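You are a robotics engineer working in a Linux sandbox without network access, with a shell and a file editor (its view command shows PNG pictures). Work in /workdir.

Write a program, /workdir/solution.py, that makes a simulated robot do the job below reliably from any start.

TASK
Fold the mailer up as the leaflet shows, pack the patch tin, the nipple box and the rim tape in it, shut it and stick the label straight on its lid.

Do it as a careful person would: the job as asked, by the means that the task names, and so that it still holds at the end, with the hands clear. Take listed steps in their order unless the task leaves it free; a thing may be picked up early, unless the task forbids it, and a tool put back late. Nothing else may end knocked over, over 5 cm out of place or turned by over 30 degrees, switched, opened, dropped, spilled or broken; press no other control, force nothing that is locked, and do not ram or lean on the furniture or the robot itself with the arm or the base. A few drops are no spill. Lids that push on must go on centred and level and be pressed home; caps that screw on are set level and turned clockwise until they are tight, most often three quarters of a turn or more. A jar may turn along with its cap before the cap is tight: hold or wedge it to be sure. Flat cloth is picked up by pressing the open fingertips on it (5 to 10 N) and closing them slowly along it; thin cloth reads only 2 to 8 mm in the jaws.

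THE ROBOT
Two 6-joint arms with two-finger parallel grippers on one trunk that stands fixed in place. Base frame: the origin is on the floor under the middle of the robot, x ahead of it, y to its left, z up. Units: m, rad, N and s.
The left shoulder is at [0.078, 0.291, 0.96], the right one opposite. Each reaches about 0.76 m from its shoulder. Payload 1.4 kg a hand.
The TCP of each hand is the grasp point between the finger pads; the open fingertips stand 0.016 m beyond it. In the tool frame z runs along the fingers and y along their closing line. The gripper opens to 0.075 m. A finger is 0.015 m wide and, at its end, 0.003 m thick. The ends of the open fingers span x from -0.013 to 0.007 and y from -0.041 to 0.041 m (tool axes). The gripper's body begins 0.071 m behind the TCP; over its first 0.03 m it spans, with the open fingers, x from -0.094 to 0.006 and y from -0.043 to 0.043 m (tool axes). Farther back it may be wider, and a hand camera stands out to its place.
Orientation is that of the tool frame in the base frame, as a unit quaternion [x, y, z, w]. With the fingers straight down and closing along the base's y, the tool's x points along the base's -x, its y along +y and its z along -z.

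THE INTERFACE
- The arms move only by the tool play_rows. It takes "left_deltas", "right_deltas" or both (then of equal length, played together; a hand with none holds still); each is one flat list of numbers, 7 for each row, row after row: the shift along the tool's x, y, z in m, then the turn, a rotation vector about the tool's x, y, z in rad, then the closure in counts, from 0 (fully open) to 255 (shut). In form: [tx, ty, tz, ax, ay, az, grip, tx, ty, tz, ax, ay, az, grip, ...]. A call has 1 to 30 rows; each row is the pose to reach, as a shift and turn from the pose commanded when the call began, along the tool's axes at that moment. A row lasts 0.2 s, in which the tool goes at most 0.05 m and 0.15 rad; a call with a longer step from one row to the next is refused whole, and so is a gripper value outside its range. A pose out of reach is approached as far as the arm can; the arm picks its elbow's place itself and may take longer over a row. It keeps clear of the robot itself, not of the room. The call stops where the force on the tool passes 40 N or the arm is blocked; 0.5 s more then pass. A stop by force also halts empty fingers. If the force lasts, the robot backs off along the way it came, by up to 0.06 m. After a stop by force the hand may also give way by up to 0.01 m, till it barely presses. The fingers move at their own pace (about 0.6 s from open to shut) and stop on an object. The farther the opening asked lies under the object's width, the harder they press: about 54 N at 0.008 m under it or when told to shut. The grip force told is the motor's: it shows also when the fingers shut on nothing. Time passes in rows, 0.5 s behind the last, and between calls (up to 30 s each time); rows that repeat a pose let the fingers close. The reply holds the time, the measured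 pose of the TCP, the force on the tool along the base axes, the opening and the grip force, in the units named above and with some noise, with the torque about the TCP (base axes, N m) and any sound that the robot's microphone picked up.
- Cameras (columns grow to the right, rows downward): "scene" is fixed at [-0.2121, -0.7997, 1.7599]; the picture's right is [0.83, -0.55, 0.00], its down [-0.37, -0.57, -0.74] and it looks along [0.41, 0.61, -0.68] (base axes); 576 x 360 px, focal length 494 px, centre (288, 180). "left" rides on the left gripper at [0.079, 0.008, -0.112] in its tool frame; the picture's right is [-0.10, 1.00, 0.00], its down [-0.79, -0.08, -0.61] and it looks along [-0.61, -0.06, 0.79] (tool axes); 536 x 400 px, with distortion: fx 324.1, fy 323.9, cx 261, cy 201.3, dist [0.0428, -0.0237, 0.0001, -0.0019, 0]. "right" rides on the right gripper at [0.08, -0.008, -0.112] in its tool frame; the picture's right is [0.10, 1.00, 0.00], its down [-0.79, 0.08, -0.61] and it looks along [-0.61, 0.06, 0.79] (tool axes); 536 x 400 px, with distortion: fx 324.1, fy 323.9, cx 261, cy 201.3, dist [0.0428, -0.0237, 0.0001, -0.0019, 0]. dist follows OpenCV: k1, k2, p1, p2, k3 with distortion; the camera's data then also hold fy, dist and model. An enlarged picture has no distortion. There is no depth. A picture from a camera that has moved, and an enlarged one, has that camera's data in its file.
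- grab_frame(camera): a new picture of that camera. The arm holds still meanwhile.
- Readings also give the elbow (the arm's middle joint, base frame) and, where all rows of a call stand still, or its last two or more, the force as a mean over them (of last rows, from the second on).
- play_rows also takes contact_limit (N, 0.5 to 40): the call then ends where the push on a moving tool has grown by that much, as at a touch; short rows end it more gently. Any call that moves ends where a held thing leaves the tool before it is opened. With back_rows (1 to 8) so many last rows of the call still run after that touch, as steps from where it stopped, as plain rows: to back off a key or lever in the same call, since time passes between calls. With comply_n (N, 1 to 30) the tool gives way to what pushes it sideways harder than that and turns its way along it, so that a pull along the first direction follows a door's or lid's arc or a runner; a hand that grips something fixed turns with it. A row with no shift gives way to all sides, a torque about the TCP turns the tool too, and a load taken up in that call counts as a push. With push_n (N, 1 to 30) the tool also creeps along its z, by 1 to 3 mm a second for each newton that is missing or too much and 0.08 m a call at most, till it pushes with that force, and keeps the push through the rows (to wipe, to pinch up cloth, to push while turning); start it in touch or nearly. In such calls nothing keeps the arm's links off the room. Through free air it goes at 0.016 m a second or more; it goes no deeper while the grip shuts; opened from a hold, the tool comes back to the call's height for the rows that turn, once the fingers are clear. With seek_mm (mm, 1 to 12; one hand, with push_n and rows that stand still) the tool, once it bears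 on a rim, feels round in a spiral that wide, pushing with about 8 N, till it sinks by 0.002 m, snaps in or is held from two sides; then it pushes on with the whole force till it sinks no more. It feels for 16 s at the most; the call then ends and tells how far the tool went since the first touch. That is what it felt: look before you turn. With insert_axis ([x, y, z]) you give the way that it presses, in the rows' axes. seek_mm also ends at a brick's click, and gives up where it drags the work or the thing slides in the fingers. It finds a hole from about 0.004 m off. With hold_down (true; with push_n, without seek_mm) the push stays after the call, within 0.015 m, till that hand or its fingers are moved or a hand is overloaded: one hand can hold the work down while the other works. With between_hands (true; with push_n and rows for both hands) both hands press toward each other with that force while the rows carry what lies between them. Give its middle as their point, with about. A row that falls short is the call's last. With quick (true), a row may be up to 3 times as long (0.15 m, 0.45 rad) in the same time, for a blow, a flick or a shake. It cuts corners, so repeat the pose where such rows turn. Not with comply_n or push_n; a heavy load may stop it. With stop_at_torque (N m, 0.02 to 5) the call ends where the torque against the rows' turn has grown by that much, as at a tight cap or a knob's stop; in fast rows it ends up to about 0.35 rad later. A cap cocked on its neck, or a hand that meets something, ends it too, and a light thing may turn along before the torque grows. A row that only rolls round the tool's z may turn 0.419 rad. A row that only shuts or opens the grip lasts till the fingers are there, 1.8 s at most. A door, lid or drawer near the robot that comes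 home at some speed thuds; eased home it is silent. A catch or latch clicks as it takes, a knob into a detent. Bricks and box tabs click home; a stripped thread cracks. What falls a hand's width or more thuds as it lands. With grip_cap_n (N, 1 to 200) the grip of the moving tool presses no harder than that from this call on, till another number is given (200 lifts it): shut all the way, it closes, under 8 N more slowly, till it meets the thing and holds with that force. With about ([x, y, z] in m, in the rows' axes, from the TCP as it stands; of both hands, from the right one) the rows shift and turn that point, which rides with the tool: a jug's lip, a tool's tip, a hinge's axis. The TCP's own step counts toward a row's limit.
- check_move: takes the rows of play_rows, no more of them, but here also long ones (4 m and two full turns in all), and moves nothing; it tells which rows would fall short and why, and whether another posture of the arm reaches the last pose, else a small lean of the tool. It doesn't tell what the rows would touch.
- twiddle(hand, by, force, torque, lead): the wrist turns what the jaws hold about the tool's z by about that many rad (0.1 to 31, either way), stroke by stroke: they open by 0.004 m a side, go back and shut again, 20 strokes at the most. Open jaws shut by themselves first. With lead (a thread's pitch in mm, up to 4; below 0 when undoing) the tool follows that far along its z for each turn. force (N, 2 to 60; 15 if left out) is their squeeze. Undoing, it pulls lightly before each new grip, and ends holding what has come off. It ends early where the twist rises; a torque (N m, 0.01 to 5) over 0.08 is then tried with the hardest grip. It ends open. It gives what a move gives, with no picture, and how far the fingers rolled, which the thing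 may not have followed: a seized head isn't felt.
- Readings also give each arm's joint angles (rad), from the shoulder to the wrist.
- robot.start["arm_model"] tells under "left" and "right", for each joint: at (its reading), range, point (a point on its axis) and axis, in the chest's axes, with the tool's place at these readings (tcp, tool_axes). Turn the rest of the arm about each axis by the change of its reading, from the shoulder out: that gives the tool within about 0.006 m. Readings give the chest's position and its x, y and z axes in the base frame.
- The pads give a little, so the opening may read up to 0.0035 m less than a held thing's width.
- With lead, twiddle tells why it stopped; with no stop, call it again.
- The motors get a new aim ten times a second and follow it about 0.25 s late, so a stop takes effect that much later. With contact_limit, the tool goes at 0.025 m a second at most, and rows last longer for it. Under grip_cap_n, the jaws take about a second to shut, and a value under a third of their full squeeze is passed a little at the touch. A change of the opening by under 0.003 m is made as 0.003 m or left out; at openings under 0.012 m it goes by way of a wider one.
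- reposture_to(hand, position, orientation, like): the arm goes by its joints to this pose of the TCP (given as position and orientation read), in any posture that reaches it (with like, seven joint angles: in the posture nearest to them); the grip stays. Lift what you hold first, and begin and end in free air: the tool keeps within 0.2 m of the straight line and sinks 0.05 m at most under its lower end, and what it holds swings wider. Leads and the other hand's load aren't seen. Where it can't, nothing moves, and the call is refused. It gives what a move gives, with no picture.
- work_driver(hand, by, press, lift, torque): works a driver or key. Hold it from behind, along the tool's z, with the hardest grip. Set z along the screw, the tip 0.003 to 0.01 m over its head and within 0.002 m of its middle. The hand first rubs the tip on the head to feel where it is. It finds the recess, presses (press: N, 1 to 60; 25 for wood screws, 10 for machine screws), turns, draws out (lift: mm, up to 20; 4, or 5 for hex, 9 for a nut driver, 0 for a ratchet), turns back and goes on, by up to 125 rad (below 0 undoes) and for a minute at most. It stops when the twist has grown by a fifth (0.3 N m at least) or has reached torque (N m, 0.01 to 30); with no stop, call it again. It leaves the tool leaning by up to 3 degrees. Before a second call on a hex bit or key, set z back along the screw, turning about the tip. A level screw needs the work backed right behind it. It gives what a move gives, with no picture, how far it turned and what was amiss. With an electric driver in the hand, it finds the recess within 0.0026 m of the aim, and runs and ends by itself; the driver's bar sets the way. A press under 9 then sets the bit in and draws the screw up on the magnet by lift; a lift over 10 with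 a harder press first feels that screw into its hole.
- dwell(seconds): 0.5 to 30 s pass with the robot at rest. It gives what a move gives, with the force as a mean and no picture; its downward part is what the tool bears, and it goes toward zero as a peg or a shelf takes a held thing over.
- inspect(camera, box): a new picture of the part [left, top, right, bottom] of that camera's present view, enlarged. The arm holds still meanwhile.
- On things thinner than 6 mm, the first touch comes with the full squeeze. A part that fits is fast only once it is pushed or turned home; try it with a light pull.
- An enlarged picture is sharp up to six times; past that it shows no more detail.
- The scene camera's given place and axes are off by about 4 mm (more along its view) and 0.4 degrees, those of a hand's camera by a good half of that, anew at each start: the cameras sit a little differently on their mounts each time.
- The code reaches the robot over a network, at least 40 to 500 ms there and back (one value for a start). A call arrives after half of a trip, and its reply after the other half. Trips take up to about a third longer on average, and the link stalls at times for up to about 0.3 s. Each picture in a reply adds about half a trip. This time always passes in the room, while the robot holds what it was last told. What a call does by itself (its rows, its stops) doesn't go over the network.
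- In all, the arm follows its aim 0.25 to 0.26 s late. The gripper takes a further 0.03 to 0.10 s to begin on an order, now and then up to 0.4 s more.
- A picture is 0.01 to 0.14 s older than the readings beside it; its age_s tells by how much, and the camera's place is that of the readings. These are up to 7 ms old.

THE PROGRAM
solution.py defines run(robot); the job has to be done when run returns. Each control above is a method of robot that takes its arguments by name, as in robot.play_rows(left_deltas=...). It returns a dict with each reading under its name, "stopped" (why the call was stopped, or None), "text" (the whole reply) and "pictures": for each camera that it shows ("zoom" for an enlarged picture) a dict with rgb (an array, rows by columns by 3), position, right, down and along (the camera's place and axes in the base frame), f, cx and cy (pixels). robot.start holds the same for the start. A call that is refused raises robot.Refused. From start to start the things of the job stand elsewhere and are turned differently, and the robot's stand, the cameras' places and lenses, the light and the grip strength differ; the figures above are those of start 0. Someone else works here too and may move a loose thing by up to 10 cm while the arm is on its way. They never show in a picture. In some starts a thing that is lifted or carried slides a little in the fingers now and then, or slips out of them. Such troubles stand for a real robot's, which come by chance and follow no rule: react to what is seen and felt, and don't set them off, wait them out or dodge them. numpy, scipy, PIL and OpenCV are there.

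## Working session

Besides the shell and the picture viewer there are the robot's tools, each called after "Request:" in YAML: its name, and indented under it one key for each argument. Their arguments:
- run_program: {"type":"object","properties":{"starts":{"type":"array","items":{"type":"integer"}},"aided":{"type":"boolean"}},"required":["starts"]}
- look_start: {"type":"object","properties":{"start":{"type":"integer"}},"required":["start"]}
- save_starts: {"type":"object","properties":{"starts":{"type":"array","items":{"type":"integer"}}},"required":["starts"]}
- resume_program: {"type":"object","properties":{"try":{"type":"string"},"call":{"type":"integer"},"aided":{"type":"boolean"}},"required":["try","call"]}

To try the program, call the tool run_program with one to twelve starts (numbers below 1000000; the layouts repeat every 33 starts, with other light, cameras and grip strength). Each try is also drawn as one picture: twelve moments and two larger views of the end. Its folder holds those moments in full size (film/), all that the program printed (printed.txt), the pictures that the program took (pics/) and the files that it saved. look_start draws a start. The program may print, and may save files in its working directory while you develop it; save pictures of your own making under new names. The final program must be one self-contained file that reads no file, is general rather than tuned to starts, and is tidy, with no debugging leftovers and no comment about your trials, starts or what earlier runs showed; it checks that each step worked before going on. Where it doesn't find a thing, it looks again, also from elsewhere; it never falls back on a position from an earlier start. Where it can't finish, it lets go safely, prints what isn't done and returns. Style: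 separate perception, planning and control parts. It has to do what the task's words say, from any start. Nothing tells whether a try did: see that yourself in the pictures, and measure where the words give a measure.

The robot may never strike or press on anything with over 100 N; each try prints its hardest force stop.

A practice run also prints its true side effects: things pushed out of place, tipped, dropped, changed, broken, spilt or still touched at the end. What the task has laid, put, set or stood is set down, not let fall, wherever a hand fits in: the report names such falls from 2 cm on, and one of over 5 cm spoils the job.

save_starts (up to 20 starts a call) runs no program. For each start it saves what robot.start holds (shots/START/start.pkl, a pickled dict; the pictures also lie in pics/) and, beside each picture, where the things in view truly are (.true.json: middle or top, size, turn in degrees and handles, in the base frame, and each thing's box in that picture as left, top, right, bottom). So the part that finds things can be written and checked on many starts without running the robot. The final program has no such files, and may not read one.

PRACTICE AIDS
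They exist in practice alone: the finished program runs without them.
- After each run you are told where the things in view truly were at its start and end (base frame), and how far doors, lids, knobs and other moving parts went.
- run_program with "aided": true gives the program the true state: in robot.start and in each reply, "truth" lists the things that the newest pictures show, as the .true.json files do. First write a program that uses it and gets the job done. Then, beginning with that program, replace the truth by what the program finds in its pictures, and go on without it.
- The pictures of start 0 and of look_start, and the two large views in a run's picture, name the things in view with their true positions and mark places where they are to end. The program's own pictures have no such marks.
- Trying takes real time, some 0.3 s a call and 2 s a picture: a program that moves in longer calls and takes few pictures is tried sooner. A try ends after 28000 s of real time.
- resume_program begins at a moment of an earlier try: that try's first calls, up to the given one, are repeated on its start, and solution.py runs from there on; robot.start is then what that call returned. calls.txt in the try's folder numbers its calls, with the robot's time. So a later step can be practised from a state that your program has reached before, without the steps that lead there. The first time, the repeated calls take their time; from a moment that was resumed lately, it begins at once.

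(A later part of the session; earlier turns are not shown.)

```bash
cd /workdir && cat p/f_see.py
```

```text
# ---------------------------------------------------------------- perception: pictures and the mailer's edges

class View:
    """A picture and its camera."""

    def __init__(self, picture):
        self.rgb = np.asarray(picture["rgb"])
        u, _, vt = np.linalg.svd(np.stack([picture["right"], picture["down"], picture["along"]], 1))
        self.T = pose(picture["position"], u @ vt)
        self.f = np.array([picture["f"], picture.get("fy", picture["f"])])
        self.centre = np.array([picture["cx"], picture["cy"]]) - 0.5
        self.dist = np.array(picture.get("dist", np.zeros(5)), float)
        self.size = np.array(self.rgb.shape[1::-1])
        self.tan = cv2.GaussianBlur(self.rgb[..., 0].astype(np.float32) - self.rgb[..., 2], (0, 0), 0.7)
        self.hidden = np.zeros(self.rgb.shape[:2], np.uint8)
        self.doubt = np.r_[[0.001] * 3, [0.003] * 3]

    def project(self, P, T=None):
        T = self.T if T is None else T
        Q = (P - T[:3, 3]) @ T[:3, :3]
        x, y = np.moveaxis(Q[..., :2] / np.maximum(Q[..., 2:], 1e-3), -1, 0)
        k1, k2, p1, p2, k3 = self.dist
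        r2 = np.minimum(x * x + y * y, 1.6)
        grow = 1 + r2 * (k1 + r2 * (k2 + r2 * k3))
        return vec(x * grow + 2 * p1 * x * y + p2 * (r2 + 2 * x * x), y * grow + p1 * (r2 + 2 * y * y) + 2 * p2 * x * y) * self.f + self.centre

    def rays(self, pixels):
        K = np.array([[self.f[0], 0, self.centre[0]], [0, self.f[1], self.centre[1]], [0, 0, 1]])
        flat = cv2.undistortPoints(np.reshape(pixels, (-1, 1, 2)).astype(float), K, self.dist)[:, 0]
        return (vec(*flat.T, 1) @ self.T[:3, :3].T).reshape(np.shape(pixels)[:-1] + (3,))

    def at_height(self, pixels, z):
        rays = self.rays(pixels)
        return self.T[:3, 3] + rays * (z - self.T[2, 3]) / rays[..., 2:]

    def hide(self, parts, spare=0.004):
        """Marks where convex things stand in the way."""
        for part in parts:
            depth = (part - self.T[:3, 3]) @ self.T[:3, 2]
            if (depth > 0.02).sum() > 2:
                hull = cv2.convexHull(np.clip(self.project(part[depth > 0.02]), -4000, 4000).astype(np.int32))
                cv2.fillConvexPoly(self.hidden, hull, 1)
                cv2.polylines(self.hidden, [hull], True, 1, int(np.clip(2 * spare * self.f[0] / depth.max(), 1, 60)))

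    def shows(self, pixels):
        return ((pixels > 2) & (pixels < self.size - 3)).all(-1) & (sample(self.hidden, pixels, cv2.INTER_NEAREST) == 0)


def sample(image, pixels, how=cv2.INTER_LINEAR):
    count = int(np.prod(pixels.shape[:-1]))
    rows = np.zeros((count // 1024 + 1, 1024, 2), np.float32)
    rows.reshape(-1, 2)[:count] = np.clip(pixels.reshape(-1, 2), -1e4, 1e4)
    values = cv2.remap(image, rows, None, how, borderMode=cv2.BORDER_REPLICATE)
    return values.reshape((-1,) + image.shape[2:])[:count].reshape(pixels.shape[:-1] + image.shape[2:])


def trace_rims():
    """Samples of all panels' rims: panel, point and outward way in its frame, and the crease there (-1: a cut)."""
    names, rims = list(PANELS), []
    for index, (name, panel) in enumerate(PANELS.items()):
        points, ways = rim_points(panel.shape, 0.005)
        outward = ways[:, ::-1] * [1, -1]
        if name == "base":
            for flip in grid(SIDES, SIDES).T:
                slot = rim_points(SLOT * flip, 0.005)
                points, outward = np.vstack([points, slot[0]]), np.vstack([outward, slot[1][:, ::-1] * [1, -1] * flip.prod()])
        points, outward, crease = panel.lift(points), panel.lift(outward), np.full(len(points), -1)
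        for other, neighbour in PANELS.items():
            if other == panel.parent or neighbour.parent == name:
                beyond = apply(inv(neighbour.flat) @ panel.flat, points + 0.5 * MM * outward)[:, [0, 2]]
                crease[inside(neighbour.shape, beyond)] = CREASES.index(name if other == panel.parent else other)
        rims.append((np.full(len(points), names.index(name)), points, outward, crease))
    return [np.concatenate(column) for column in zip(*rims)]


def lineage(name):
    return [name] + lineage(PANELS[name].parent) if name != "base" else []


RIM_PANEL, RIM_POINT, RIM_OUTWARD, RIM_CREASE = trace_rims()
TURNS_WITH = np.array([[crease in lineage(name) for crease in CREASES] for name in PANELS])


class Edges:
    """The mailer's edges as a camera at T should see them."""

    def __init__(self, mailer, view, T, panels=None):
        frames = np.array(list(mailer.frames().values()))
        eye = place(inv(frames), T[:3, 3])
        folded = np.r_[[abs(mailer[name]) > 25 for name in CREASES], True]
        keep = folded[RIM_CREASE]
        if panels is not None:
            keep &= np.isin(RIM_PANEL, panels)
        index = np.flatnonzero(keep)
        panel = RIM_PANEL[index]
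        local = RIM_POINT[index] + EY * np.sign(eye[panel, 1:2]) * CARD / 2
        P, outward = place(frames[panel], local), place(frames[panel], local + MM * RIM_OUTWARD[index])
        along = place(frames[panel], local + MM * np.cross(EY, RIM_OUTWARD[index]))
        pixels = view.project(P, T)
        way = unit(view.project(along, T) - pixels)
        normal = way[:, ::-1] * [1, -1]
        spread = dot(normal, view.project(outward, T) - pixels)
        scale = view.f[0] * MM / norm(P - T[:3, 3])
        seen = view.shows(pixels) & ((P - T[:3, 3]) @ T[:3, 2] > 0.03) & (np.abs(spread) > 0.06 * scale)
        for i, other in enumerate(PANELS.values()):
            rel = apply(inv(frames[i]), outward)
            ray = unit(eye[i] - rel)
            for face in SIDES:
                reach = (face * CARD / 2 - rel[:, 1]) / np.where(np.abs(ray[:, 1]) < 1e-6, 1e-6, ray[:, 1])
                test = np.flatnonzero(seen & (panel != i) & (reach > 0.3 * MM) & (reach < norm(eye[i] - rel)))
                seen[test] = ~inside(other.shape, (rel + reach[:, None] * ray)[test][:, [0, 2]])
        self.frames, self.panel, self.cut = frames, panel[seen], RIM_CREASE[index][seen] < 0
        self.P, self.pixels, self.normal, self.scale = P[seen], pixels[seen], (normal * np.sign(spread)[:, None])[seen], scale[seen]

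    def strengths(self, view, offsets):
        """How much the picture looks like the card's end at these pixel offsets across each edge."""
        def tan(step):
            return sample(view.tan, self.pixels[:, None] + (offsets + step)[..., None] * self.normal[:, None])

        within, beyond = tan(-1.0), tan(1.0)
        drop = (within - beyond) / (np.maximum(np.maximum(within, beyond), 0) + 25)
        strength = np.maximum(drop, -drop * np.where(self.cut, 0.3, 0.8)[:, None]) * np.clip((within - 8) / 12, 0, 1)
        return strength * view.shows(self.pixels[:, None] + offsets[..., None] * self.normal[:, None])

    def match(self, view, reach):
        """The likeliest true place of each edge within reach (px), and a weight for it."""
        offsets = np.linspace(-1, 1, 2 * int(np.clip(2 * reach.max(initial=1), 6, 40)) + 1) * (reach[:, None] + 1)
        strength = self.strengths(view, offsets)
        best = np.clip(np.argmax(strength * np.exp(-0.4 * (offsets / reach[:, None]) ** 2), 1), 1, offsets.shape[1] - 2)
        row = np.arange(len(best))
        a, b, c = (strength[row, best + k] for k in (-1, 0, 1))
        fine = np.clip(0.5 * (a - c) / (a - 2 * b + c - 1e-6), -1, 1) * (offsets[:, 1] - offsets[:, 0])
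        return offsets[row, best] + fine, np.clip((b - 0.05) / 0.15, 0, 1) * np.where(self.cut, 1, 0.3)

    def score(self, view, slack):
        """How well the picture bears these edges out; each that is missing counts against them."""
        offsets = np.linspace(-1, 1, 7) * np.maximum(1, slack / MM * self.scale)[:, None]
        strength = self.strengths(view, offsets) * (1 - 0.3 * np.linspace(-1, 1, 7) ** 2)
        return float(((np.minimum(strength.max(1, initial=0), 0.3) - 0.08) * np.where(self.cut, 1, 0.5)).sum())


def moved(mailer, x):
    """The mailer shifted by x[:2], turned by x[2] and folded further by the rest (all angles in rad)."""
    T = shift(*x[:2]) @ mailer.T @ turn(EZ, np.degrees(x[2]))
    return Mailer(T, {name: mailer[name] + np.degrees(change) for name, change in zip(CREASES, x[3:])})


class Fit:
    """Fits the mailer's pose and angles, and small errors of the cameras, to the edges in the views."""

    def __init__(self, guess, views, doubt, reaches=(6, 4, 3, 2, 1.5, 1.2, 1.2), cameras=None):
        count = 3 + len(CREASES)
        prior = 1 / np.concatenate([doubt] + [view.doubt for view in views]) ** 2
        x = np.zeros(len(prior))
        if cameras is not None:
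            x[count:] = cameras
        for reach in reaches:
            mailer = moved(guess, x[:count])
            J, miss, weight, soft, panel = (np.concatenate(part) for part in zip(*[
                self.rows(mailer, view, x, count + 6 * i, reach) for i, view in enumerate(views)]))
            step = np.zeros(len(x))
            for _ in range(3):
                trust = weight / (1 + ((miss - J @ step) / soft) ** 2) ** 2
                self.information = (J.T * trust) @ J
                step = np.linalg.solve(self.information + np.diag(prior), J.T @ (trust * miss) - prior * x)
            x += step
        self.mailer, self.cameras = moved(guess, x[:count]), x[count:].reshape(-1, 6)
        self.doubt = np.sqrt(np.diag(np.linalg.inv(self.information + np.diag(prior))))[:count]
        good = (weight > 0) & (np.abs(miss - J @ step) < 1.5 * soft)
        self.expected, self.found = (np.bincount(panel[which], minlength=len(PANELS)) for which in (slice(None), good))

    @staticmethod
    def rows(mailer, view, x, column, reach):
        T = view.T @ twist(x[column:column + 6])
        edges = Edges(mailer, view, T)
        P = edges.P
        miss, weight = edges.match(view, np.maximum(reach * edges.scale, 1.5))
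        pull = np.stack([dot(view.project(P + 1e-5 * way, T) - edges.pixels, edges.normal) for way in np.eye(3)], 1) / 1e-5
        J = np.zeros((len(P), len(x)))
        J[:, :2], J[:, 2] = pull[:, :2], np.cross(P - mailer.T[:3, 3], pull)[:, 2]
        levers = np.cross(edges.frames[1:, :3, 2], P[:, None] - edges.frames[1:, :3, 3])
        J[:, 3:3 + len(CREASES)] = dot(levers, pull[:, None]) * TURNS_WITH[edges.panel]
        J[:, column:column + 6] = -np.c_[pull @ T[:3, :3], np.cross(P - T[:3, 3], pull) @ T[:3, :3]]
        noise = np.hypot(0.5, 0.6 * edges.scale)
        return J, miss, weight / noise ** 2, np.maximum(0.6, 0.55 * reach * edges.scale), edges.panel


def doubts(shift_by=1e-6, turn_by=1e-4, fold_by=1e-4, folds=None):
    """Standard doubt of the mailer's place (m), heading and angles (degrees), in the order that Fit takes."""
    return np.r_[shift_by, shift_by, np.radians([turn_by] + [(folds or {}).get(name, fold_by) for name in CREASES])]


def likeliest_place(guess, views, span, swing):
    """The mailer at the place within this span (m) and swing (degrees) where blurred views bear its edges out best."""
    steps = np.arange(-span, span + 0.001, 0.008)
    x, y, angle = grid(steps, steps, np.arange(-swing, swing + 1, 3.0))
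    places, total = shift(x, y) @ guess.T @ turn(EZ, angle), 0
    for view in views:
        edges = Edges(guess, view, view.T)
        some = np.flatnonzero(edges.cut)[::4]
        if len(some):
            soft = cv2.GaussianBlur(view.tan, (0, 0), 3 * np.median(edges.scale))
            pixels, step = view.project(apply(places @ inv(guess.T), edges.P[some])), 4 * (edges.normal * edges.scale[:, None])[some]
            within, beyond = sample(soft, pixels - step), sample(soft, pixels + step)
            total = total + (np.clip((within - beyond) / (np.maximum(within, beyond).clip(0) + 25), 0, 0.3) * view.shows(pixels)).sum(1)
    return guess.bent({}, places[np.argmax(total)])


class Track:
    """The mailer as the views show it. `worked` are the creases whose angles were guessed only roughly."""

    def __init__(self, guess, views, worked=(), span=0.024, swing=9):
        self.views = views
        self.fit = max((self.fitted(start) for start in (guess, likeliest_place(guess, views, span, swing))), key=self.worth)
        for name in CREASES:
            if kind(name) != "top" and (name in worked or self.share([name]) < 0.45):
                self.scan(name, 0.5 if name in worked else 2.5)
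        self.mailer = self.fit.mailer.bent({name: max(0.0, self.fit.mailer[name]) for name in CREASES if PANELS[name].parent == "base"})

    def fitted(self, mailer):
        return Fit(mailer, self.views, doubts(0.005, 2, 3), (7, 5, 3, 2, 1.5, 1.2))

    def score(self, mailer, slack):
        return sum(Edges(mailer, view, view.T @ twist(error)).score(view, slack) for view, error in zip(self.views, self.fit.cameras))

    def worth(self, fit):
        return sum(Edges(fit.mailer, view, view.T @ twist(error)).score(view, 0.0015) for view, error in zip(self.views, fit.cameras))

    def share(self, names):
        """How much of these panels' edges was found where it should be."""
        index = [list(PANELS).index(name) for name in names]
        return (self.fit.found[index].sum() + 5) / (self.fit.expected[index].sum() + 5)

    def scan(self, name, lead):
        """Tries a crease at all angles, and takes another one if that is better by the lead."""
        mailer, creases = self.fit.mailer, [name] + [("top", name[1])] * (kind(name) == "inner")
        angles = np.arange(-24 * (PANELS[name].parent != "base"), 200 if len(creases) > 1 else 130, 4.0) / len(creases)
        shapes = [mailer.bent(dict.fromkeys(creases, angle)) for angle in angles]
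        scores = np.array([self.score(shape, 0.003) for shape in shapes]) - 0.02 * np.abs(angles - mailer[name])
        for index in np.argsort(-scores)[:2]:
            if abs(angles[index] - self.fit.mailer[name]) > 3:
                other = self.fitted(shapes[index])
                if self.worth(other) > self.worth(self.fit) + lead + 0.02 * (abs(angles[index] - mailer[name]) - abs(self.fit.mailer[name] - mailer[name])):
                    self.fit = other


def sight_blank(view, blank, rough):
    """A camera's pose in the flat blank's frame and the root of that measurement's weight, or None."""
    view.doubt = np.r_[[0.02] * 3, [0.06] * 3]
    leads = grid((-0.05, 0, 0.05), (-0.05, 0, 0.05)).T if rough else [(0, 0)]
    fits = [Fit(blank, [view], doubts(), (20, 14, 9, 6, 4, 2.5, 1.5, 1.2), np.r_[0, 0, 0, lead, 0]) for lead in leads]
    fit = max(fits, key=lambda fit: fit.found.sum())
    if fit.found.sum() < max(60, 0.5 * fit.expected.sum()):
        return None
    spread = 2 * np.linalg.inv(fit.information[-6:, -6:] + np.eye(6)) + np.diag([0.0003 ** 2] * 3 + [0.0012 ** 2] * 3)
    return inv(blank.T) @ view.T @ twist(fit.cameras[0]), np.linalg.cholesky(np.linalg.inv(spread)).T


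# The corners of the open fingers that stand out most in a hand's own picture (tool frame).
TIP_CORNERS = np.array([[5.7, 38.75, 15.5], [5.7, -38.75, 15.5]]) * MM


def sight_fingertips(view, mount):
    """Pixels of the open fingertips; nan where one does not stand out from its background."""
    tips = []
    for guess in view.project(TIP_CORNERS, mount):
        pixels = guess + np.stack(np.meshgrid(np.arange(-22, 22, 0.25), np.arange(-22, 30, 0.25)), -1)
        light = cv2.GaussianBlur(sample(view.rgb.max(2).astype(np.float32), pixels), (0, 0), 2)
        dark, bright = np.percentile(light[-20:], 10), np.percentile(light[:100], 30)
        _, labels = cv2.connectedComponents((light < (dark + bright) / 2).astype(np.uint8))
        finger = pixels[labels == np.bincount(labels[-1], labels[-1] > 0).argmax()]
        top = finger[finger[:, 1] < finger[:, 1].min() + 3]
        sharp = bright > 2 * dark + 15 and np.ptp(top[:, 0]) < 9 and top[:, 1].min() > guess[1] - 20
        tips.append([top[:, 0].mean(), top[:, 1].min()] if sharp else [np.nan, np.nan])
    return np.array(tips)


def find_blank(view, table):
    """Rough poses of the flat blank in a wide view, the likeliest first, each with its score."""
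    cell, low = 0.006, np.array([-0.15, -0.75])
    points = vec(*np.meshgrid(low[0] + cell * np.arange(220), low[1] + cell * np.arange(250), indexing="ij"), table + CARD)
    pixels = view.project(points)
    r, g, b = np.moveaxis(sample(view.rgb, pixels).astype(np.float32) + 8, -1, 0)
    known = view.shows(pixels) & (np.maximum(r, g) > 70)
    warmth = (r - b) / r
    split = np.mean(np.percentile(warmth[known], (30, 93)))
    card = (np.clip((warmth - split) / 0.06, -1, 1) * known).astype(np.float32)
    cells = vec(*np.meshgrid(*[cell * np.arange(-57, 58)] * 2, indexing="ij"), 0)
    blank = np.any([inside(panel.shape, apply(inv(panel.flat), cells)[..., [0, 2]]) for panel in PANELS.values()], 0).astype(np.uint8)
    ring = cv2.dilate(blank, np.ones((7, 7))) - blank
    pattern = (blank / blank.sum() - ring / ring.sum()).astype(np.float32)
    found = []
    for angle in np.arange(0, 360, 3.0):
        fit = cv2.matchTemplate(card, cv2.warpAffine(pattern, cv2.getRotationMatrix2D((57, 57), angle, 1), (115, 115)), cv2.TM_CCORR)
        _, score, _, (j, i) = cv2.minMaxLoc(fit)
        found.append((score, shift(*(low + cell * np.array([i + 57, j + 57])), table + CARD / 2) @ turn(EZ, angle)))
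    return sorted(found, key=lambda pair: -pair[0])


def adjust(arms, sightings, fingertips, blank):
    """Fits the arms' errors and the blank's place to the sightings of the blank and of the fingertips."""
    n = len(ERROR_MEAN)

    def placed(x):
        return shift(*x[:2]) @ blank @ turn(EZ, np.degrees(x[2]))

    def misses(x):
        out = [x[-3:] / 0.05]
        for i, arm in enumerate(arms):
            errors = x[i * n:(i + 1) * n]
            out.append((errors - arm.usual_errors()) / ERROR_SPREAD)
            if sightings[arm]:
                views, seen, weights = zip(*sightings[arm])
                cameras = arm.camera(np.array([view.q for view in views]), errors)
                out.append((np.array(weights) @ untwist(inv(placed(x[-3:]) @ np.array(seen)) @ cameras)[..., None]).ravel())
                tips = views[0].project(TIP_CORNERS, arm.mount @ twist(errors[6:12]))
                out.append(np.nan_to_num(tips - fingertips[arm]).ravel() / 0.6)
        return np.concatenate(out)

    x, left_over = settle(misses, np.r_[arms[0].errors, arms[1].errors, 0, 0, 0], 3.0)
    for i, arm in enumerate(arms):
        arm.errors = x[i * n:(i + 1) * n]
    return placed(x[-3:]), np.sqrt(np.mean(left_over ** 2))
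```

```bash
cd /workdir && cat dev.py x/g1.py x/h3.py b.sh lg.sh t_c.py off.py sv.py; ls runs | tail -20; ls
```

```text
import pickle, time
np.set_printoptions(precision=1, suppress=True, linewidth=200)
exec(open('/workdir/truth.py').read())
class Spy:
    def __init__(self, robot):
        self._r = robot; self.start = robot.start; self.Refused = robot.Refused; self.n = 0; self.truth = {}; self.last = []; self.t = 0
        self._note(robot.start)
    def _note(self, r):
        if r.get("pictures") and r.get("truth") is not None:
            self.last = r["truth"]
            for t in self.last: self.truth[t["name"]] = t
        self.t = r.get("time", self.t)
    def __getattr__(self, name):
        def call(**kw):
            r = getattr(self._r, name)(**kw); self.n += 1; self._note(r)
            if r.get("stopped") and name != "check_move": print(f"  [{self.n}] stopped:", r["stopped"])
            if name in ("play_rows", "reposture_to", "dwell"):
                for l in r["text"].split("\n"):
                    if not l.startswith(("left_", "right_", "time:", "chest ", "left joints allow", "right joints allow", "stopped", "stops so far")): print(f"  [{self.n}] TEXT", l[:300])
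            return r
        return call
def freeze(o, seen=None):
    seen = {} if seen is None else seen
    if id(o) in seen: return ("@", id(o))
    if isinstance(o, Spy) or type(o).__name__ == "Dummy": return ("robot",)
    if type(o).__name__ in globals() and hasattr(o, "__dict__") and not isinstance(o, type):
        seen[id(o)] = o
        return ("obj", id(o), type(o).__name__, freeze(o.__dict__, seen))
    if isinstance(o, dict): return ("dict", [(freeze(k, seen), freeze(v, seen)) for k, v in o.items()])
    if isinstance(o, (list, tuple)): return (type(o).__name__, [freeze(v, seen) for v in o])
    return ("val", o)
def thaw(f, robot, seen=None):
    seen = {} if seen is None else seen
    k = f[0]
    if k == "@": return seen[f[1]]
    if k == "robot": return robot
    if k == "val": return f[1]
    if k == "obj":
        cls = globals()["Job" if f[2] in ("Bench",) and "Job" in globals() else f[2]]
        o = seen[f[1]] = cls.__new__(cls); o.__dict__.update(thaw(f[3], robot, seen)); return o
    if k == "dict": return {thaw(a, robot, seen): thaw(b, robot, seen) for a, b in f[1]}
    return (list if k == "list" else tuple)(thaw(v, robot, seen) for v in f[1])
def save(b, name):
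    pickle.dump((b.rig.robot.n, freeze(b)), open(name + ".pkl", "wb")); print("SAVED", name, "after call", b.rig.robot.n, "t=%.0f" % b.rig.robot.t)
def restore(robot, path):
    n, f = pickle.load(open(path if path[0] == "/" else "/workdir/runs/" + path, "rb")); robot.n = n
    return thaw(f, robot)
NSHOT = [0]
def shot(b, label, at=None, w=0.2, arm=None):
    """Picture for me; returns the true mailer."""
    NSHOT[0] += 1
    at = place(b.mailer.T, np.array([0, 0, 0.04]) if at is None else np.array(at) * MM)
    v = b.eyes.hand(arm) if arm else b.eyes.scene(at[None], w * 0.62)
    cv2.imwrite(f"s{NSHOT[0]:02d}_{label}.png", v.rgb[:, :, ::-1])
    t = true_mailer(b.rig.robot.last, b.mailer)
    listed = {crease_of(x["name"]) for x in b.rig.robot.last if "now" in x}
    print(f"  [{b.rig.robot.n}] {label}: true", " ".join(f"{tag(c)}={t[c]:.0f}" for c in CREASES if c in listed and abs(t[c]) > 2), show(t, 999))
    return t
def state(b, arm, label="", point=TIP):
    Mi = inv(b.mailer.T); tip = lambda T: place(Mi @ T, point) * 1e3
    print(f"  [{b.rig.robot.n}] {label} {arm.side[0]} tip", tip(arm.at), "aim-at", tip(arm.aim) - tip(arm.at), "F", Mi[:3, :3] @ arm.force, "w %.1f sq %.0f" % (arm.width * 1e3, arm.squeeze))
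def pack_view(v):
    d = dict(v.__dict__); d.pop("tan"); d["rgb"] = cv2.imencode(".png", v.rgb)[1]; d["hidden"] = cv2.imencode(".png", v.hidden)[1]; return d
def unpack_view(d):
    v = View.__new__(View); v.__dict__.update(d); v.rgb = cv2.imdecode(d["rgb"], 1); v.hidden = cv2.imdecode(d["hidden"], 0)
    v.tan = cv2.GaussianBlur(v.rgb[..., 0].astype(np.float32) - v.rgb[..., 2], (0, 0), 0.7); return v
class Job(Folder):
    def look(self, *worked):
        spy, guess = self.rig.robot, self.mailer; spy.truth = {}
        super().look(*worked); NSHOT[0] += 1
        cv2.imwrite(f"s{NSHOT[0]:02d}_look.png", self.views[0].rgb[:, :, ::-1])
        true = {crease_of(x["name"]): x["now"] for x in spy.truth.values() if "now" in x and x["name"].startswith("mailer")}
        pickle.dump(([pack_view(v) for v in self.views], guess.__dict__, self.mailer.__dict__, true, worked), open(f"s{NSHOT[0]:02d}_look.look", "wb"))
        wrong = {c: v for c, v in true.items() if abs(v - self.mailer[c]) > 4}
        print(f"[{spy.n}] t={spy.t:.0f} s{NSHOT[0]}:", show(self.mailer, 3), "%.2f" % self.track.share(PANELS), "WRONG " + " ".join(f"{tag(c)}={v:.0f}" for c, v in wrong.items()) if wrong else "")
        if AID: self.mailer = self.mailer.bent(true)
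        self.views = self.track = None
AID = True
def begin(robot):
    b = Job(Spy(robot)); b.survey(); b.debug = None
    tr = b.rig.robot.start["truth"]; P = [t for t in tr if t["name"] == "mailer"][0]["centre"]
    b.start_no = min(range(33), key=lambda n: norm(np.subtract([t for t in layout(n) if t["name"] == "mailer"][0]["centre"], P)))
    b.space.things = true_points(layout(b.start_no)); print("layout", b.start_no, "misfit %.2f" % b.misfit)
    return b
def auto(robot, name):
    """The newest saved state of this name for the start that the robot is in."""
    import glob
    robot = Spy(robot); eye = np.array(robot.start["pictures"]["zoom"]["position"])
    for p in sorted(glob.glob(f"/workdir/runs/*/{name}.pkl"), reverse=True):
        b = restore(robot, p)
        if norm(b.eyes.wide.T[:3, 3] - eye) < 1e-3:
            b.start_no = int(p.split("start")[1].split("/")[0]); print("from", p)
            b.planner, b.holder = Planner(b.space, b.rig.arms), None
            for a in b.rig.arms: a.trail = []
            if not hasattr(b.space, "front"): b.space.front = getattr(b, "front", None) or b.mailer.points()[:, 0].min()
            return b
def layout(n):
    import json
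    out = {}
    for c in ("scene", "left", "right"):
        d = json.load(open(f"/workdir/shots/{n % 33}/pics/000_{c}.true.json"))
        for t in (d if isinstance(d, list) else d["things"]): out[t["name"]] = t
    return list(out.values())
def keep(b, name):
    b.eyes.scene(b.mailer.points()); save(b, name)
def desc(s): return '%s %s %s room %.0f' % (s.arm.side, tag(s.panel), [round(v, 3) if abs(v) < 1 else round(v) for v in s.x.tolist()], s.room * 1e3)
def tell(what, s): print(what, desc(s), show(s.shapes[s.stages.index("back") if "back" in s.stages else -1]) if what in ("shove", "lead") else "")
import builtins, traceback
def print(*a, **k):
    with open("log.txt", "a") as f: builtins.print(*a, **k, file=f)
def guarded(f):
    def run(robot):
        t0 = time.time()
        try: f(robot)
        except Exception as e: print(traceback.format_exc()[-900:]); builtins.print("FAILED", repr(e))
        builtins.print("real %.0f s, cpu %.0f s" % (time.time() - t0, time.process_time()))
    return run

@guarded
def run(robot):
    b = begin(robot); b.look(); keep(b, "cal")
    b.raise_front(); keep(b, "front")
    b.raise_back(); keep(b, "walls")
    b.turn_ears_in(); keep(b, "ears")

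@guarded
def run(robot):
    b = auto(robot, "walls")
    b.turn_ears_in(); keep(b, "ears")
    b.roll(b.planned(lambda m: b.planner.roll(m, 1), (0.37, 0.02, -90))); keep(b, "roll1")
#!/bin/bash
cd /workdir; cat p/[a-y]_*.py dev.py "$@" > solution.py; python3 -m py_compile solution.py
#!/bin/bash
# lg.sh run start [filter]
for s in $2; do echo "== $1 start $s"; grep -v '^  File\|^    \|^Traceback\|^$' runs/$1_start$s/log.txt | grep -E "${3:-.}" | cut -c1-${4:-170}; done
exec(open('/workdir/off.py').read())
b=restore(Dummy(),'028_start3/placed.pkl'); L,R=b.rig.arms; b.space.things={}
for a in (L,R): a.aim_q=a.solve(pose([0.22,0.42*a.sign,0.99],axes(-EZ,-EX)))
def M(x,y,yaw,ang={}): return Mailer(shift(x,y,0.7315)@turn(EZ,yaw-90.)).bent(ang)
POSES=[(0.36,0,0),(0.38,0,0),(0.33,0.05,-12),(0.36,0.09,3),(0.37,0.05,6),(0.35,0.04,-9)]
def why(options,arms=None,top=2):
    for arm in arms or (L,R):
        res=[]
        for st in options:
            tot=np.ones(len(st.stations[0][1])); parts=[]
            for stage,T,op,sh in st.stations:
                q=arm.solve(T); card=sh.parted(st.touched)[1]; card=card[card[:,2]>0.735]
                p=np.stack([arm.linkage.room(q)*0.12,b.space.own_margin(arm,q,T,op),b.space.arm_margin(arm,q,T,op,card),b.space.arm_margin(arm,q,T,op,sh.parted(st.touched)[0],False)]); parts.append(p)
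            parts=np.array(parts); tot=parts.min((0,1))
            for i in np.argsort(-tot)[:top]: res.append((tot[i],st,i,parts[:,:,i]))
        for t,st,i,p in sorted(res,key=lambda r:-r[0])[:top]:
            k,j=np.unravel_index(p.argmin(),p.shape); q=arm.solve(st.stations[k][1][i]); lim=np.minimum(q-arm.linkage.limits[:,0],arm.linkage.limits[:,1]-q); lim[2]=min(lim[2],(q[2]-.25)/2); lim[4]-=.15
            print('    ',arm.side,tag(st.touched[0]),(np.array([g[i] for g in st.grips])).round() if hasattr(st,'grips') else i,'%.0f'%(t*1e3),['joint%d'%lim.argmin(),'table/stand','card','touched'][j],'at',st.stations[k][0],show(st.stations[k][3])[12:], '| mins',(p.min(0)*1e3).round())
b.planner=PL=Planner(b.space,b.rig.arms); b.space.front=0.2
def say(f,*a):
    t0=time.time(); s=f(*a)
    print('  ',desc(s) if s else 'none','| '+desc(s.hold) if s and s.hold else '','%.1fs'%(time.time()-t0)); return s
def near(st,i,arm):
    for stage,T,op,sh in st.stations:
        best=(9,)
        for n in PANELS:
            if n in st.touched: continue
            P=sh.parted([n])[0]; P=P[P[:,2]>0.735]
            if not len(P): continue
            l=apply(inv(T[i]),P); d=np.minimum(body_distance(l,op),finger_distance(l,op)); k=d.argmin()
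            if d[k]<best[0]: best=(d[k],tag(n),(l[k]*1e3).round(),(place(inv(sh.T),P[k])*1e3).round())
        print(stage,'%.0f'%(best[0]*1e3),best[1:],'tip',(place(inv(sh.T)@T[i],TIP)*1e3).round())
def why(make,bounds,arm,other=None):
    s=search(b.space,arm,make,bounds,other); explain(s,other); return s
def explain(s,other=None):
    arm=s.arm; rows=[]
    for stage,T,op,sh in zip(s.stages,s.poses,s.openings,s.shapes):
        q=arm.solve(T); lim=np.minimum(q-arm.linkage.limits[:,0],arm.linkage.limits[:,1]-q); lim[2]=min(lim[2],(q[2]-.25)/2); lim[4]-=.15
        c=[(arm.linkage.room(q)*0.12-1e-6,'joint%d'%lim.argmin()),(b.space.own_margin(arm,q,T,op),'own')]
        for n in PANELS:
            P=sh.parted([n])[0]; t=n in s.strokes.touched; P=P if t else P[P[:,2]>0.735]
            if len(P): c.append((b.space.arm_margin(arm,q,T,op,P,not t),tag(n)))
        for n,P in b.space.things.items(): c.append((b.space.arm_margin(arm,q,T,op,P),n))
        if other is not None: c.append((b.space.arm_margin(arm,q,T,op,other)-0.018,'other'))
        c.sort(); rows+=[(v,f'{n}@{stage}{len(rows)//2}') for v,n in c[:2]]
    seen={}
    for v,n in sorted(rows): seen.setdefault(n.split('@')[0],f'{n} {v*1e3:.0f}')
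    print('   ',desc(s),'cost %.3f'%np.broadcast_to(s.strokes.cost,len(s.strokes.stations[0][1]))[s.index],list(seen.values())[:4])
import glob, pickle, sys, time, json
for f in sorted(glob.glob("/workdir/p/[a-y]_*.py")): exec(open(f).read())
np.set_printoptions(precision=3, suppress=True, linewidth=200)
class Dummy:
    def __init__(s, n=3): s.start = pickle.load(open(f'/workdir/shots/{n}/start.pkl', 'rb')); s.n = 0
exec(open('/workdir/dev.py').read()); del print; np.set_printoptions(precision=3)
import tools
def pic(p): return View(tools.load(p))
def truth_of(n):
    out={}
    for c in ('scene','left','right'):
        d=json.load(open(f'/workdir/shots/{n}/pics/000_{c}.true.json'))
        for t in (d if isinstance(d,list) else d['things']): out[t['name']]=t
    return list(out.values())
import sys,glob,os
from tools import *
run=sorted(glob.glob('runs/*'),key=lambda p:int(os.path.basename(p).split('_')[0]))[-1] if len(sys.argv)<2 or sys.argv[1]=='-' else sys.argv[1]
pats=sys.argv[2].split(',') if len(sys.argv)>2 else ['s*.png']
fs=[f for p in pats for f in sorted(glob.glob(run+'/'+p))]
fs=[f for f in fs if '/000_' not in f]
cols=int(sys.argv[3]) if len(sys.argv)>3 else 3
w=int(sys.argv[4]) if len(sys.argv)>4 else 480
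grid(fs,'v/a.png',cols=cols,size=(w,int(w*0.66))); print(run,len(fs))
032_start3
033_start3
034_start3
035_start3
036_start0
036_start15
036_start23
036_start28
036_start4
036_start6
037_start6
038_start6
039_start0
039_start15
039_start23
039_start4
040_start6
041_start15
042_start15
043_start15
__pycache__
an1.py
an2.py
an3.py
an4.py
an5.py
an6.py
b.sh
calall.pkl
dev.py
geo.py
hs.py
lg.sh
off.py
outl.py
p
pics
recal.py
rect.py
runs
shots
solution.py
src
start0
sv.py
t1.py
t_b.py
t_body.py
t_body2.py
t_c.py
t_d.py
t_find.py
t_look.py
t_meet.py
t_meet2.py
tools.py
top.py
truth.py
v
x
```

```bash
cd /workdir && ls runs/043_start15 | head -80; head -3 runs/043_start15/calls.txt; tail -3 runs/043_start15/calls.txt; ./lg.sh 043 "15" '.' 200 | tail -60; cat truth.py
```

```text
calls.txt
ears.pkl
film
film.png
log.txt
pics
printed.txt
roll1.pkl
s01_swept.png
s02_look.look
s02_look.png
s03_swept.png
s04_look.look
s04_look.png
s05_led.png
s06_look.look
s06_look.png
s07_led.png
s08_look.look
s08_look.png
s09_swept.png
s10_look.look
s10_look.png
s11_swept.png
s12_look.look
s12_look.png
s13_swept.png
s14_look.look
s14_look.png
s15_in.png
s16_lift.png
s17_down.png
s18_over.png
s19_over.png
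s20_over.png
s21_over.png
s22_over.png
s23_over.png
s24_over.png
s25_close.png
s26_close.png
s27_close.png
s28_close.png
s29_close.png
s30_shut.png
s31_shut.png
s32_open.png
s33_look.look
s33_look.png
solution.py
1 1.6 s play_rows
2 3.4 s play_rows
3 3.6 s inspect
305 631.7 s grab_frame
306 632.0 s grab_frame
307 639.3 s inspect
lead left front [0.425, 11, 0.99] room 43 at 370.0,-20.0,4.0 front=82 back=80 lid=-2 feR=-8 beR=81 feL=-8 beL=81 tL=2 iL=4
  [189] led l tip [ 21.9 -24.4  50.5] aim-at [0.4 2.1 0.6] F [4.9 2.1 0.7] w 2.7 sq 29
  [190] led: true front=83 back=75 feR=-8 beR=81 feL=-8 beL=81 at 367.6,-20.5,4.3 
[197] t=408 s6: at 369.6,-21.2,4.5 front=81 back=76 feR=-10 beR=81 feL=-8 beL=79 0.67 
lead left front [0.745, 12, 0.01] room 42 at 370.0,0.0,0.0 front=81 back=76 lid=-2 feR=-8 beR=81 feL=-8 beL=81 tL=1
  [201] led l tip [-57.8 -60.   50. ] aim-at [-1.7 -0.1  0.6] F [ 3.2  2.6 -0.1] w 2.7 sq 29
  [202] led: true front=81 back=74 feR=-8 beR=81 feL=-8 beL=81 at 367.9,-0.3,0.4 
[209] t=455 s8: at 370.3,-1.6,0.5 front=79 back=76 lid=-3 feR=-7 beR=79 feL=-8 beL=78 0.65 
sweep left feL [0.0, -13, 23, 0.533, -20, -20, -9] room 6 
hold right base [0.078, -0.007, 2, 19, 0.384] room 16 
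  [215] swept l tip [-59.5 -35.5   4.5] aim-at [5.6 5.3 3.4] F [-9.1 -0.7  5.2] w 0.0 sq 16
  [216] swept: true front=97 back=74 feR=-8 beR=81 feL=17 beL=81 at 387.1,-15.2,-12.3 
[225] t=495 s10: at 388.4,-13.8,-13.1 front=83 back=74 feR=-7 beR=79 beL=77 0.62 WRONG feL=5 beL=81
sweep left feL [0.0, -29, -17, -89, -8, 15, 62] room 10 
hold right base [0.077, -0.025, 174, -10, -0.393] room 16 
  [230] swept l tip [-55.2 -26.8   6.8] aim-at [ 1.5 -3.1  1.5] F [-1.   2.5  2.2] w 0.0 sq 16
  [231] swept: true front=83 back=74 feR=-8 beR=81 feL=144 beL=81 at 387.6,-12.6,-13.5 
[240] t=530 s12: at 389.7,-15.3,-13.9 front=80 back=75 feR=-8 beR=78 feL=85 beL=77 0.66 WRONG beL=81
sweep right feR [0.0, 7, -3, -150, 20, 2, -3] room 8 
hold left base [-0.128, -0.0, 96, -2, 1] room 17 
  [245] swept r tip [ 56.3 -28.2   6. ] aim-at [-2.1 -1.4  1.8] F [0.4 1.  0.8] w 0.4 sq 0
  [246] swept: true front=83 feR=143 beR=81 feL=82 beL=81 at 387.7,-12.7,-13.5 
[255] t=571 s14: at 387.8,-15.2,-13.4 front=79 back=75 beR=77 feL=75 beL=76 wL=-4 0.58 WRONG feL=82 feR=81 beL=81
SAVED ears after call 256 t=571
roll right iR [0.022, 4, 0.58] room 13 
grip left front [0.041, 38, 0.85] room 16 
  [263] in: true front=89 back=74 feR=81 feL=81 beL=81 oL=6 at 386.9,-9.4,-13.1 
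  [265] lift: true front=90 back=74 feR=81 oR=3 feL=81 beL=81 oL=5 at 388.5,-4.4,-12.8 
  [267] down: true front=90 back=74 feR=81 oR=8 tR=5 iR=5 feL=81 beL=81 at 388.0,-5.7,-12.9 
  [268] plan 22 11 r tip [202.7 -21.8  40.3] aim-at [-4.7 -0.1  4.3] F [ 2.1  0.2 -0.5] w 0.4 sq 0
  [269] over: true front=90 back=74 feR=81 oR=12 tR=16 iR=15 feL=81 beL=81 at 388.0,-5.6,-12.9 
  [270] plan 32 19 r tip [172.8 -22.5  70.8] aim-at [-3.   0.6  2.2] F [ 2.4  0.6 -1.9] w 0.4 sq 0
  [271] over: true front=89 back=74 feR=81 beR=81 oR=22 tR=30 iR=13 feL=81 beL=81 at 388.0,-5.8,-12.9 
  [272] plan 45 26 r tip [145.2 -22.8  87.4] aim-at [-3.   0.9  2.2] F [ 2.3 -0.5 -1.5] w 0.4 sq 0
  [273] over: true front=89 feR=83 beR=81 oR=34 tR=42 iR=14 feL=81 beL=81 at 388.2,-5.9,-12.8 
  [274] plan 58 31 r tip [128.2 -23.1  88.6] aim-at [-1.4  1.1  0.9] F [ 2.4 -1.6  1.2] w 28.5 sq 0
  [275] over: true front=89 feR=86 beR=81 oR=57 tR=36 iR=10 feL=81 beL=81 at 388.3,-5.8,-12.8 
  [276] plan 70 35 r tip [114.  -23.4  83.9] aim-at [-1.9  1.5  0.8] F [ 2.4 -3.   1. ] w 50.3 sq 0
  [277] over: true front=89 feR=88 beR=85 oR=76 tR=28 iR=6 feL=81 beL=81 at 388.3,-5.9,-12.8 
  [278] plan 80 40 r tip [ 91.7 -23.5  78.6] aim-at [ 0.3  1.5 -0.9] F [2.7 0.8 3.4] w 50.3 sq 0
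  [279] over: true front=89 feR=90 beR=92 oR=90 tR=30 iR=6 feL=81 beL=81 at 388.2,-5.8,-12.8 
  [280] plan 87 47 r tip [ 81.4 -24.   66.9] aim-at [-2.2  2.  -1.6] F [4.9 2.9 7.2] w 50.3 sq 0
  [281] over: true front=89 feR=90 beR=98 oR=90 tR=64 iR=17 feL=81 beL=81 at 388.2,-5.8,-12.9 
  [282] plan 90 57 r tip [ 66.2 -23.5  59.2] aim-at [ 4.4  1.5 -4.6] F [2.1 0.4 4.7] w 43.3 sq 0
  [283] close: true front=89 feR=90 beR=99 oR=90 tR=64 iR=41 feL=81 beL=81 at 388.2,-5.8,-12.9 
  [284] plan 90 67 r tip [ 65.4 -22.6  50.2] aim-at [ 7.1  0.7 -5.6] F [ 1.3 -1.7  3.1] w 37.1 sq 1
  [285] close: true front=89 back=74 feR=90 beR=95 oR=90 tR=56 iR=70 feL=81 beL=81 at 388.1,-5.8,-12.8 
  [286] plan 90 75 r tip [ 67.2 -22.3  40.9] aim-at [ 7.5  0.4 -4.8] F [ 2.  -1.2  5.8] w 31.2 sq 1
  [287] close: true front=89 back=74 feR=89 beR=89 oR=89 tR=47 iR=98 feL=81 beL=81 at 388.0,-5.7,-12.9 
  [288] plan 90 82 r tip [ 69.8 -23.1  36.5] aim-at [ 9.   1.2 -9.3] F [ 3.1  0.1 21. ] w 25.0 sq 20
  [289] close: true front=89 back=74 feR=90 beR=89 oR=89 tR=45 iR=110 feL=81 beL=81 at 388.0,-5.8,-12.9 
  [290] plan 90 89 r tip [ 72.7 -25.   33.4] aim-at [ 11.3   3.  -11.7] F [ 0.8  2.9 25.9] w 22.2 sq 21
  [291] close: true front=89 back=74 feR=90 beR=89 oR=90 tR=45 iR=113 feL=81 beL=81 at 388.0,-5.8,-12.9 
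  [292]  r tip [ 72.8 -24.9  33.4] aim-at [ 11.2   3.  -11.7] F [ 0.2  1.8 26.2] w 22.2 sq 21
  [293] shut: true front=89 back=74 feR=90 beR=89 oR=90 tR=45 iR=113 feL=81 beL=81 at 388.0,-5.8,-12.9 
  [294]  r tip [ 74.7 -23.9  32.2] aim-at [  9.3   1.9 -10.5] F [ 0.8  1.4 24.4] w 15.2 sq 31
  [295] shut: true front=89 back=75 feR=90 beR=90 oR=90 tR=50 iR=124 feL=81 beL=81 at 388.1,-5.8,-12.8 
  [297] open: true front=89 back=75 feR=90 beR=89 oR=90 tR=40 iR=114 feL=81 beL=81 at 387.8,-7.8,-12.9 
[306] t=631 s33: at 391.5,-6.8,-16.0 front=85 back=76 feR=73 beR=80 oR=51 tR=51 iR=53 feL=82 beL=75 0.54 WRONG iR=68 tR=33 feR=84 beL=81
SAVED roll1 after call 307 t=631
FLAT={'mailer':{'centre':(0,0)},'front wall':{'centre':(0,-92.9),'pivot':(0,-56.5)},'back wall':{'centre':(0,92.9),'pivot':(0,56.5)},'lid':{'centre':(0,183.8),'pivot':(0,129.2)}}
for sd_,sg in (('left',-1),('right',1)):
    for n_,d_ in {'front ear':{'centre':(110.1,-91.7),'pivot':(84.8,-93.8)},'back ear':{'centre':(110.1,91.7),'pivot':(84.8,93.8)},'outer wall':{'centre':(125.05,0),'pivot':(88.3,0)},'wall top':{'centre':(164.7,0),'pivot':(161.3,0)},'inner wall':{'centre':(204.15,0),'pivot':(168,0)}}.items():
        FLAT[sd_+' '+n_]={k:(sg*v[0],v[1]) for k,v in d_.items()}
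def crease_of(name):
    n=name.replace('mailer ',''); side={'left':-1,'right':1}.get(n.split()[0])
    if side: n=n.split(' ',1)[1]
    n={'front wall':'front','back wall':'back','outer wall':'outer','wall top':'top','inner wall':'inner','lid wing':'wing','tuck flap':'flap','lid flap':'flap'}.get(n,n)
    return (n,side) if side else n
def true_mailer(truth, last=None):
    """Mailer from a truth list (angles not listed are kept from `last`)."""
    ang=dict(last.angles) if last else dict.fromkeys(CREASES,0.0)
    for t in truth:
        if 'now' in t and t['name'].startswith('mailer'): ang[crease_of(t['name'])]=t['now']
    fr=Mailer(np.eye(4),ang).frames(); A,B=[],[]
    for t in truth:
        n=t['name'].replace('mailer ','')
        for k,v in FLAT.get(n,{}).items():
            c='base' if n=='mailer' else crease_of(t['name'])
            if k in t and (k=='pivot' or all(abs(ang[x])<3 for x in lineage(c))):
                A.append(place(fr[c]@inv(PANELS[c].flat),vec(*v,0)*MM)[:2]); B.append(t[k][:2])
    if len(A)<3:
        t=[t for t in truth if t['name']=='mailer']
        return Mailer(shift(*t[0]['centre'][:2],0.7315)@turn(EZ,t[0]['yaw']) if t else last.T,ang)
    A,B=np.array(A),np.array(B); a,b=A-A.mean(0),B-B.mean(0)
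    th=np.degrees(np.arctan2((a[:,0]*b[:,1]-a[:,1]*b[:,0]).sum(),(a*b).sum())); R=turn(EZ,th)
    return Mailer(shift(*(B.mean(0)-R[:2,:2]@A.mean(0)),0.7315)@R,ang)
def tag(name): return name if isinstance(name,str) else ''.join(w[0] for w in name[0].split())+'_LR'[(name[1]>0)+1]
def show(m, least=0.6):
    return f"at {m.T[0,3]*1e3:.1f},{m.T[1,3]*1e3:.1f},{heading(m.T)+90:.1f} "+" ".join(f"{tag(k)}={v:.0f}" for k,v in m.angles.items() if abs(v)>least)
def draw(view, m, T=None, scale=1):
    im=cv2.resize(view.rgb[:,:,::-1],None,fx=scale,fy=scale,interpolation=cv2.INTER_CUBIC); e=Edges(m,view,view.T if T is None else T)
    h=cv2.resize(view.hidden,None,fx=scale,fy=scale,interpolation=cv2.INTER_NEAREST)>0; im[h]=(im[h]*0.7+[70,0,0]).astype(np.uint8)
    miss,w=e.match(view,np.maximum(1.5*e.scale,1.5))
    for p,ww,c in zip(e.pixels,w,e.cut): cv2.circle(im,tuple(((p+.5)*scale*4-2).astype(int)),4,(0,0,255) if ww==0 else (0,255,0) if c else (255,255,0),-1,cv2.LINE_AA,2)
    return im
def true_things(truth):
    """Poses (on the table) of tray and feeder from a truth list."""
    d={t['name']:t for t in truth}; out={}
    P=np.array([d[n]['centre'][:2] for n in ('patch tin','nipple box','rim tape')]); ax=np.linalg.svd(P-P.mean(0))[2][0]
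    out['tray']=shift(*P.mean(0),0.73)@turn(EZ,np.degrees(np.arctan2(ax[1],ax[0])))
    if 'label' in d: out['feeder']=shift(*d['label']['centre'][:2],0.73)@turn(EZ,d['label']['yaw'])@shift(0,0.037,0)
    return out
def true_points(truth):
    t=true_things(truth); out={'tray':block_points(t['tray'],(0.24,0.12,0.02))}
    if 'feeder' in t: out['feeder']=np.vstack([block_points(t['feeder'],(0.12,0.118,0.075)),block_points(t['feeder']@shift(0,-0.037,0.074),(0.1,0.092,0.001))])
    return out
```

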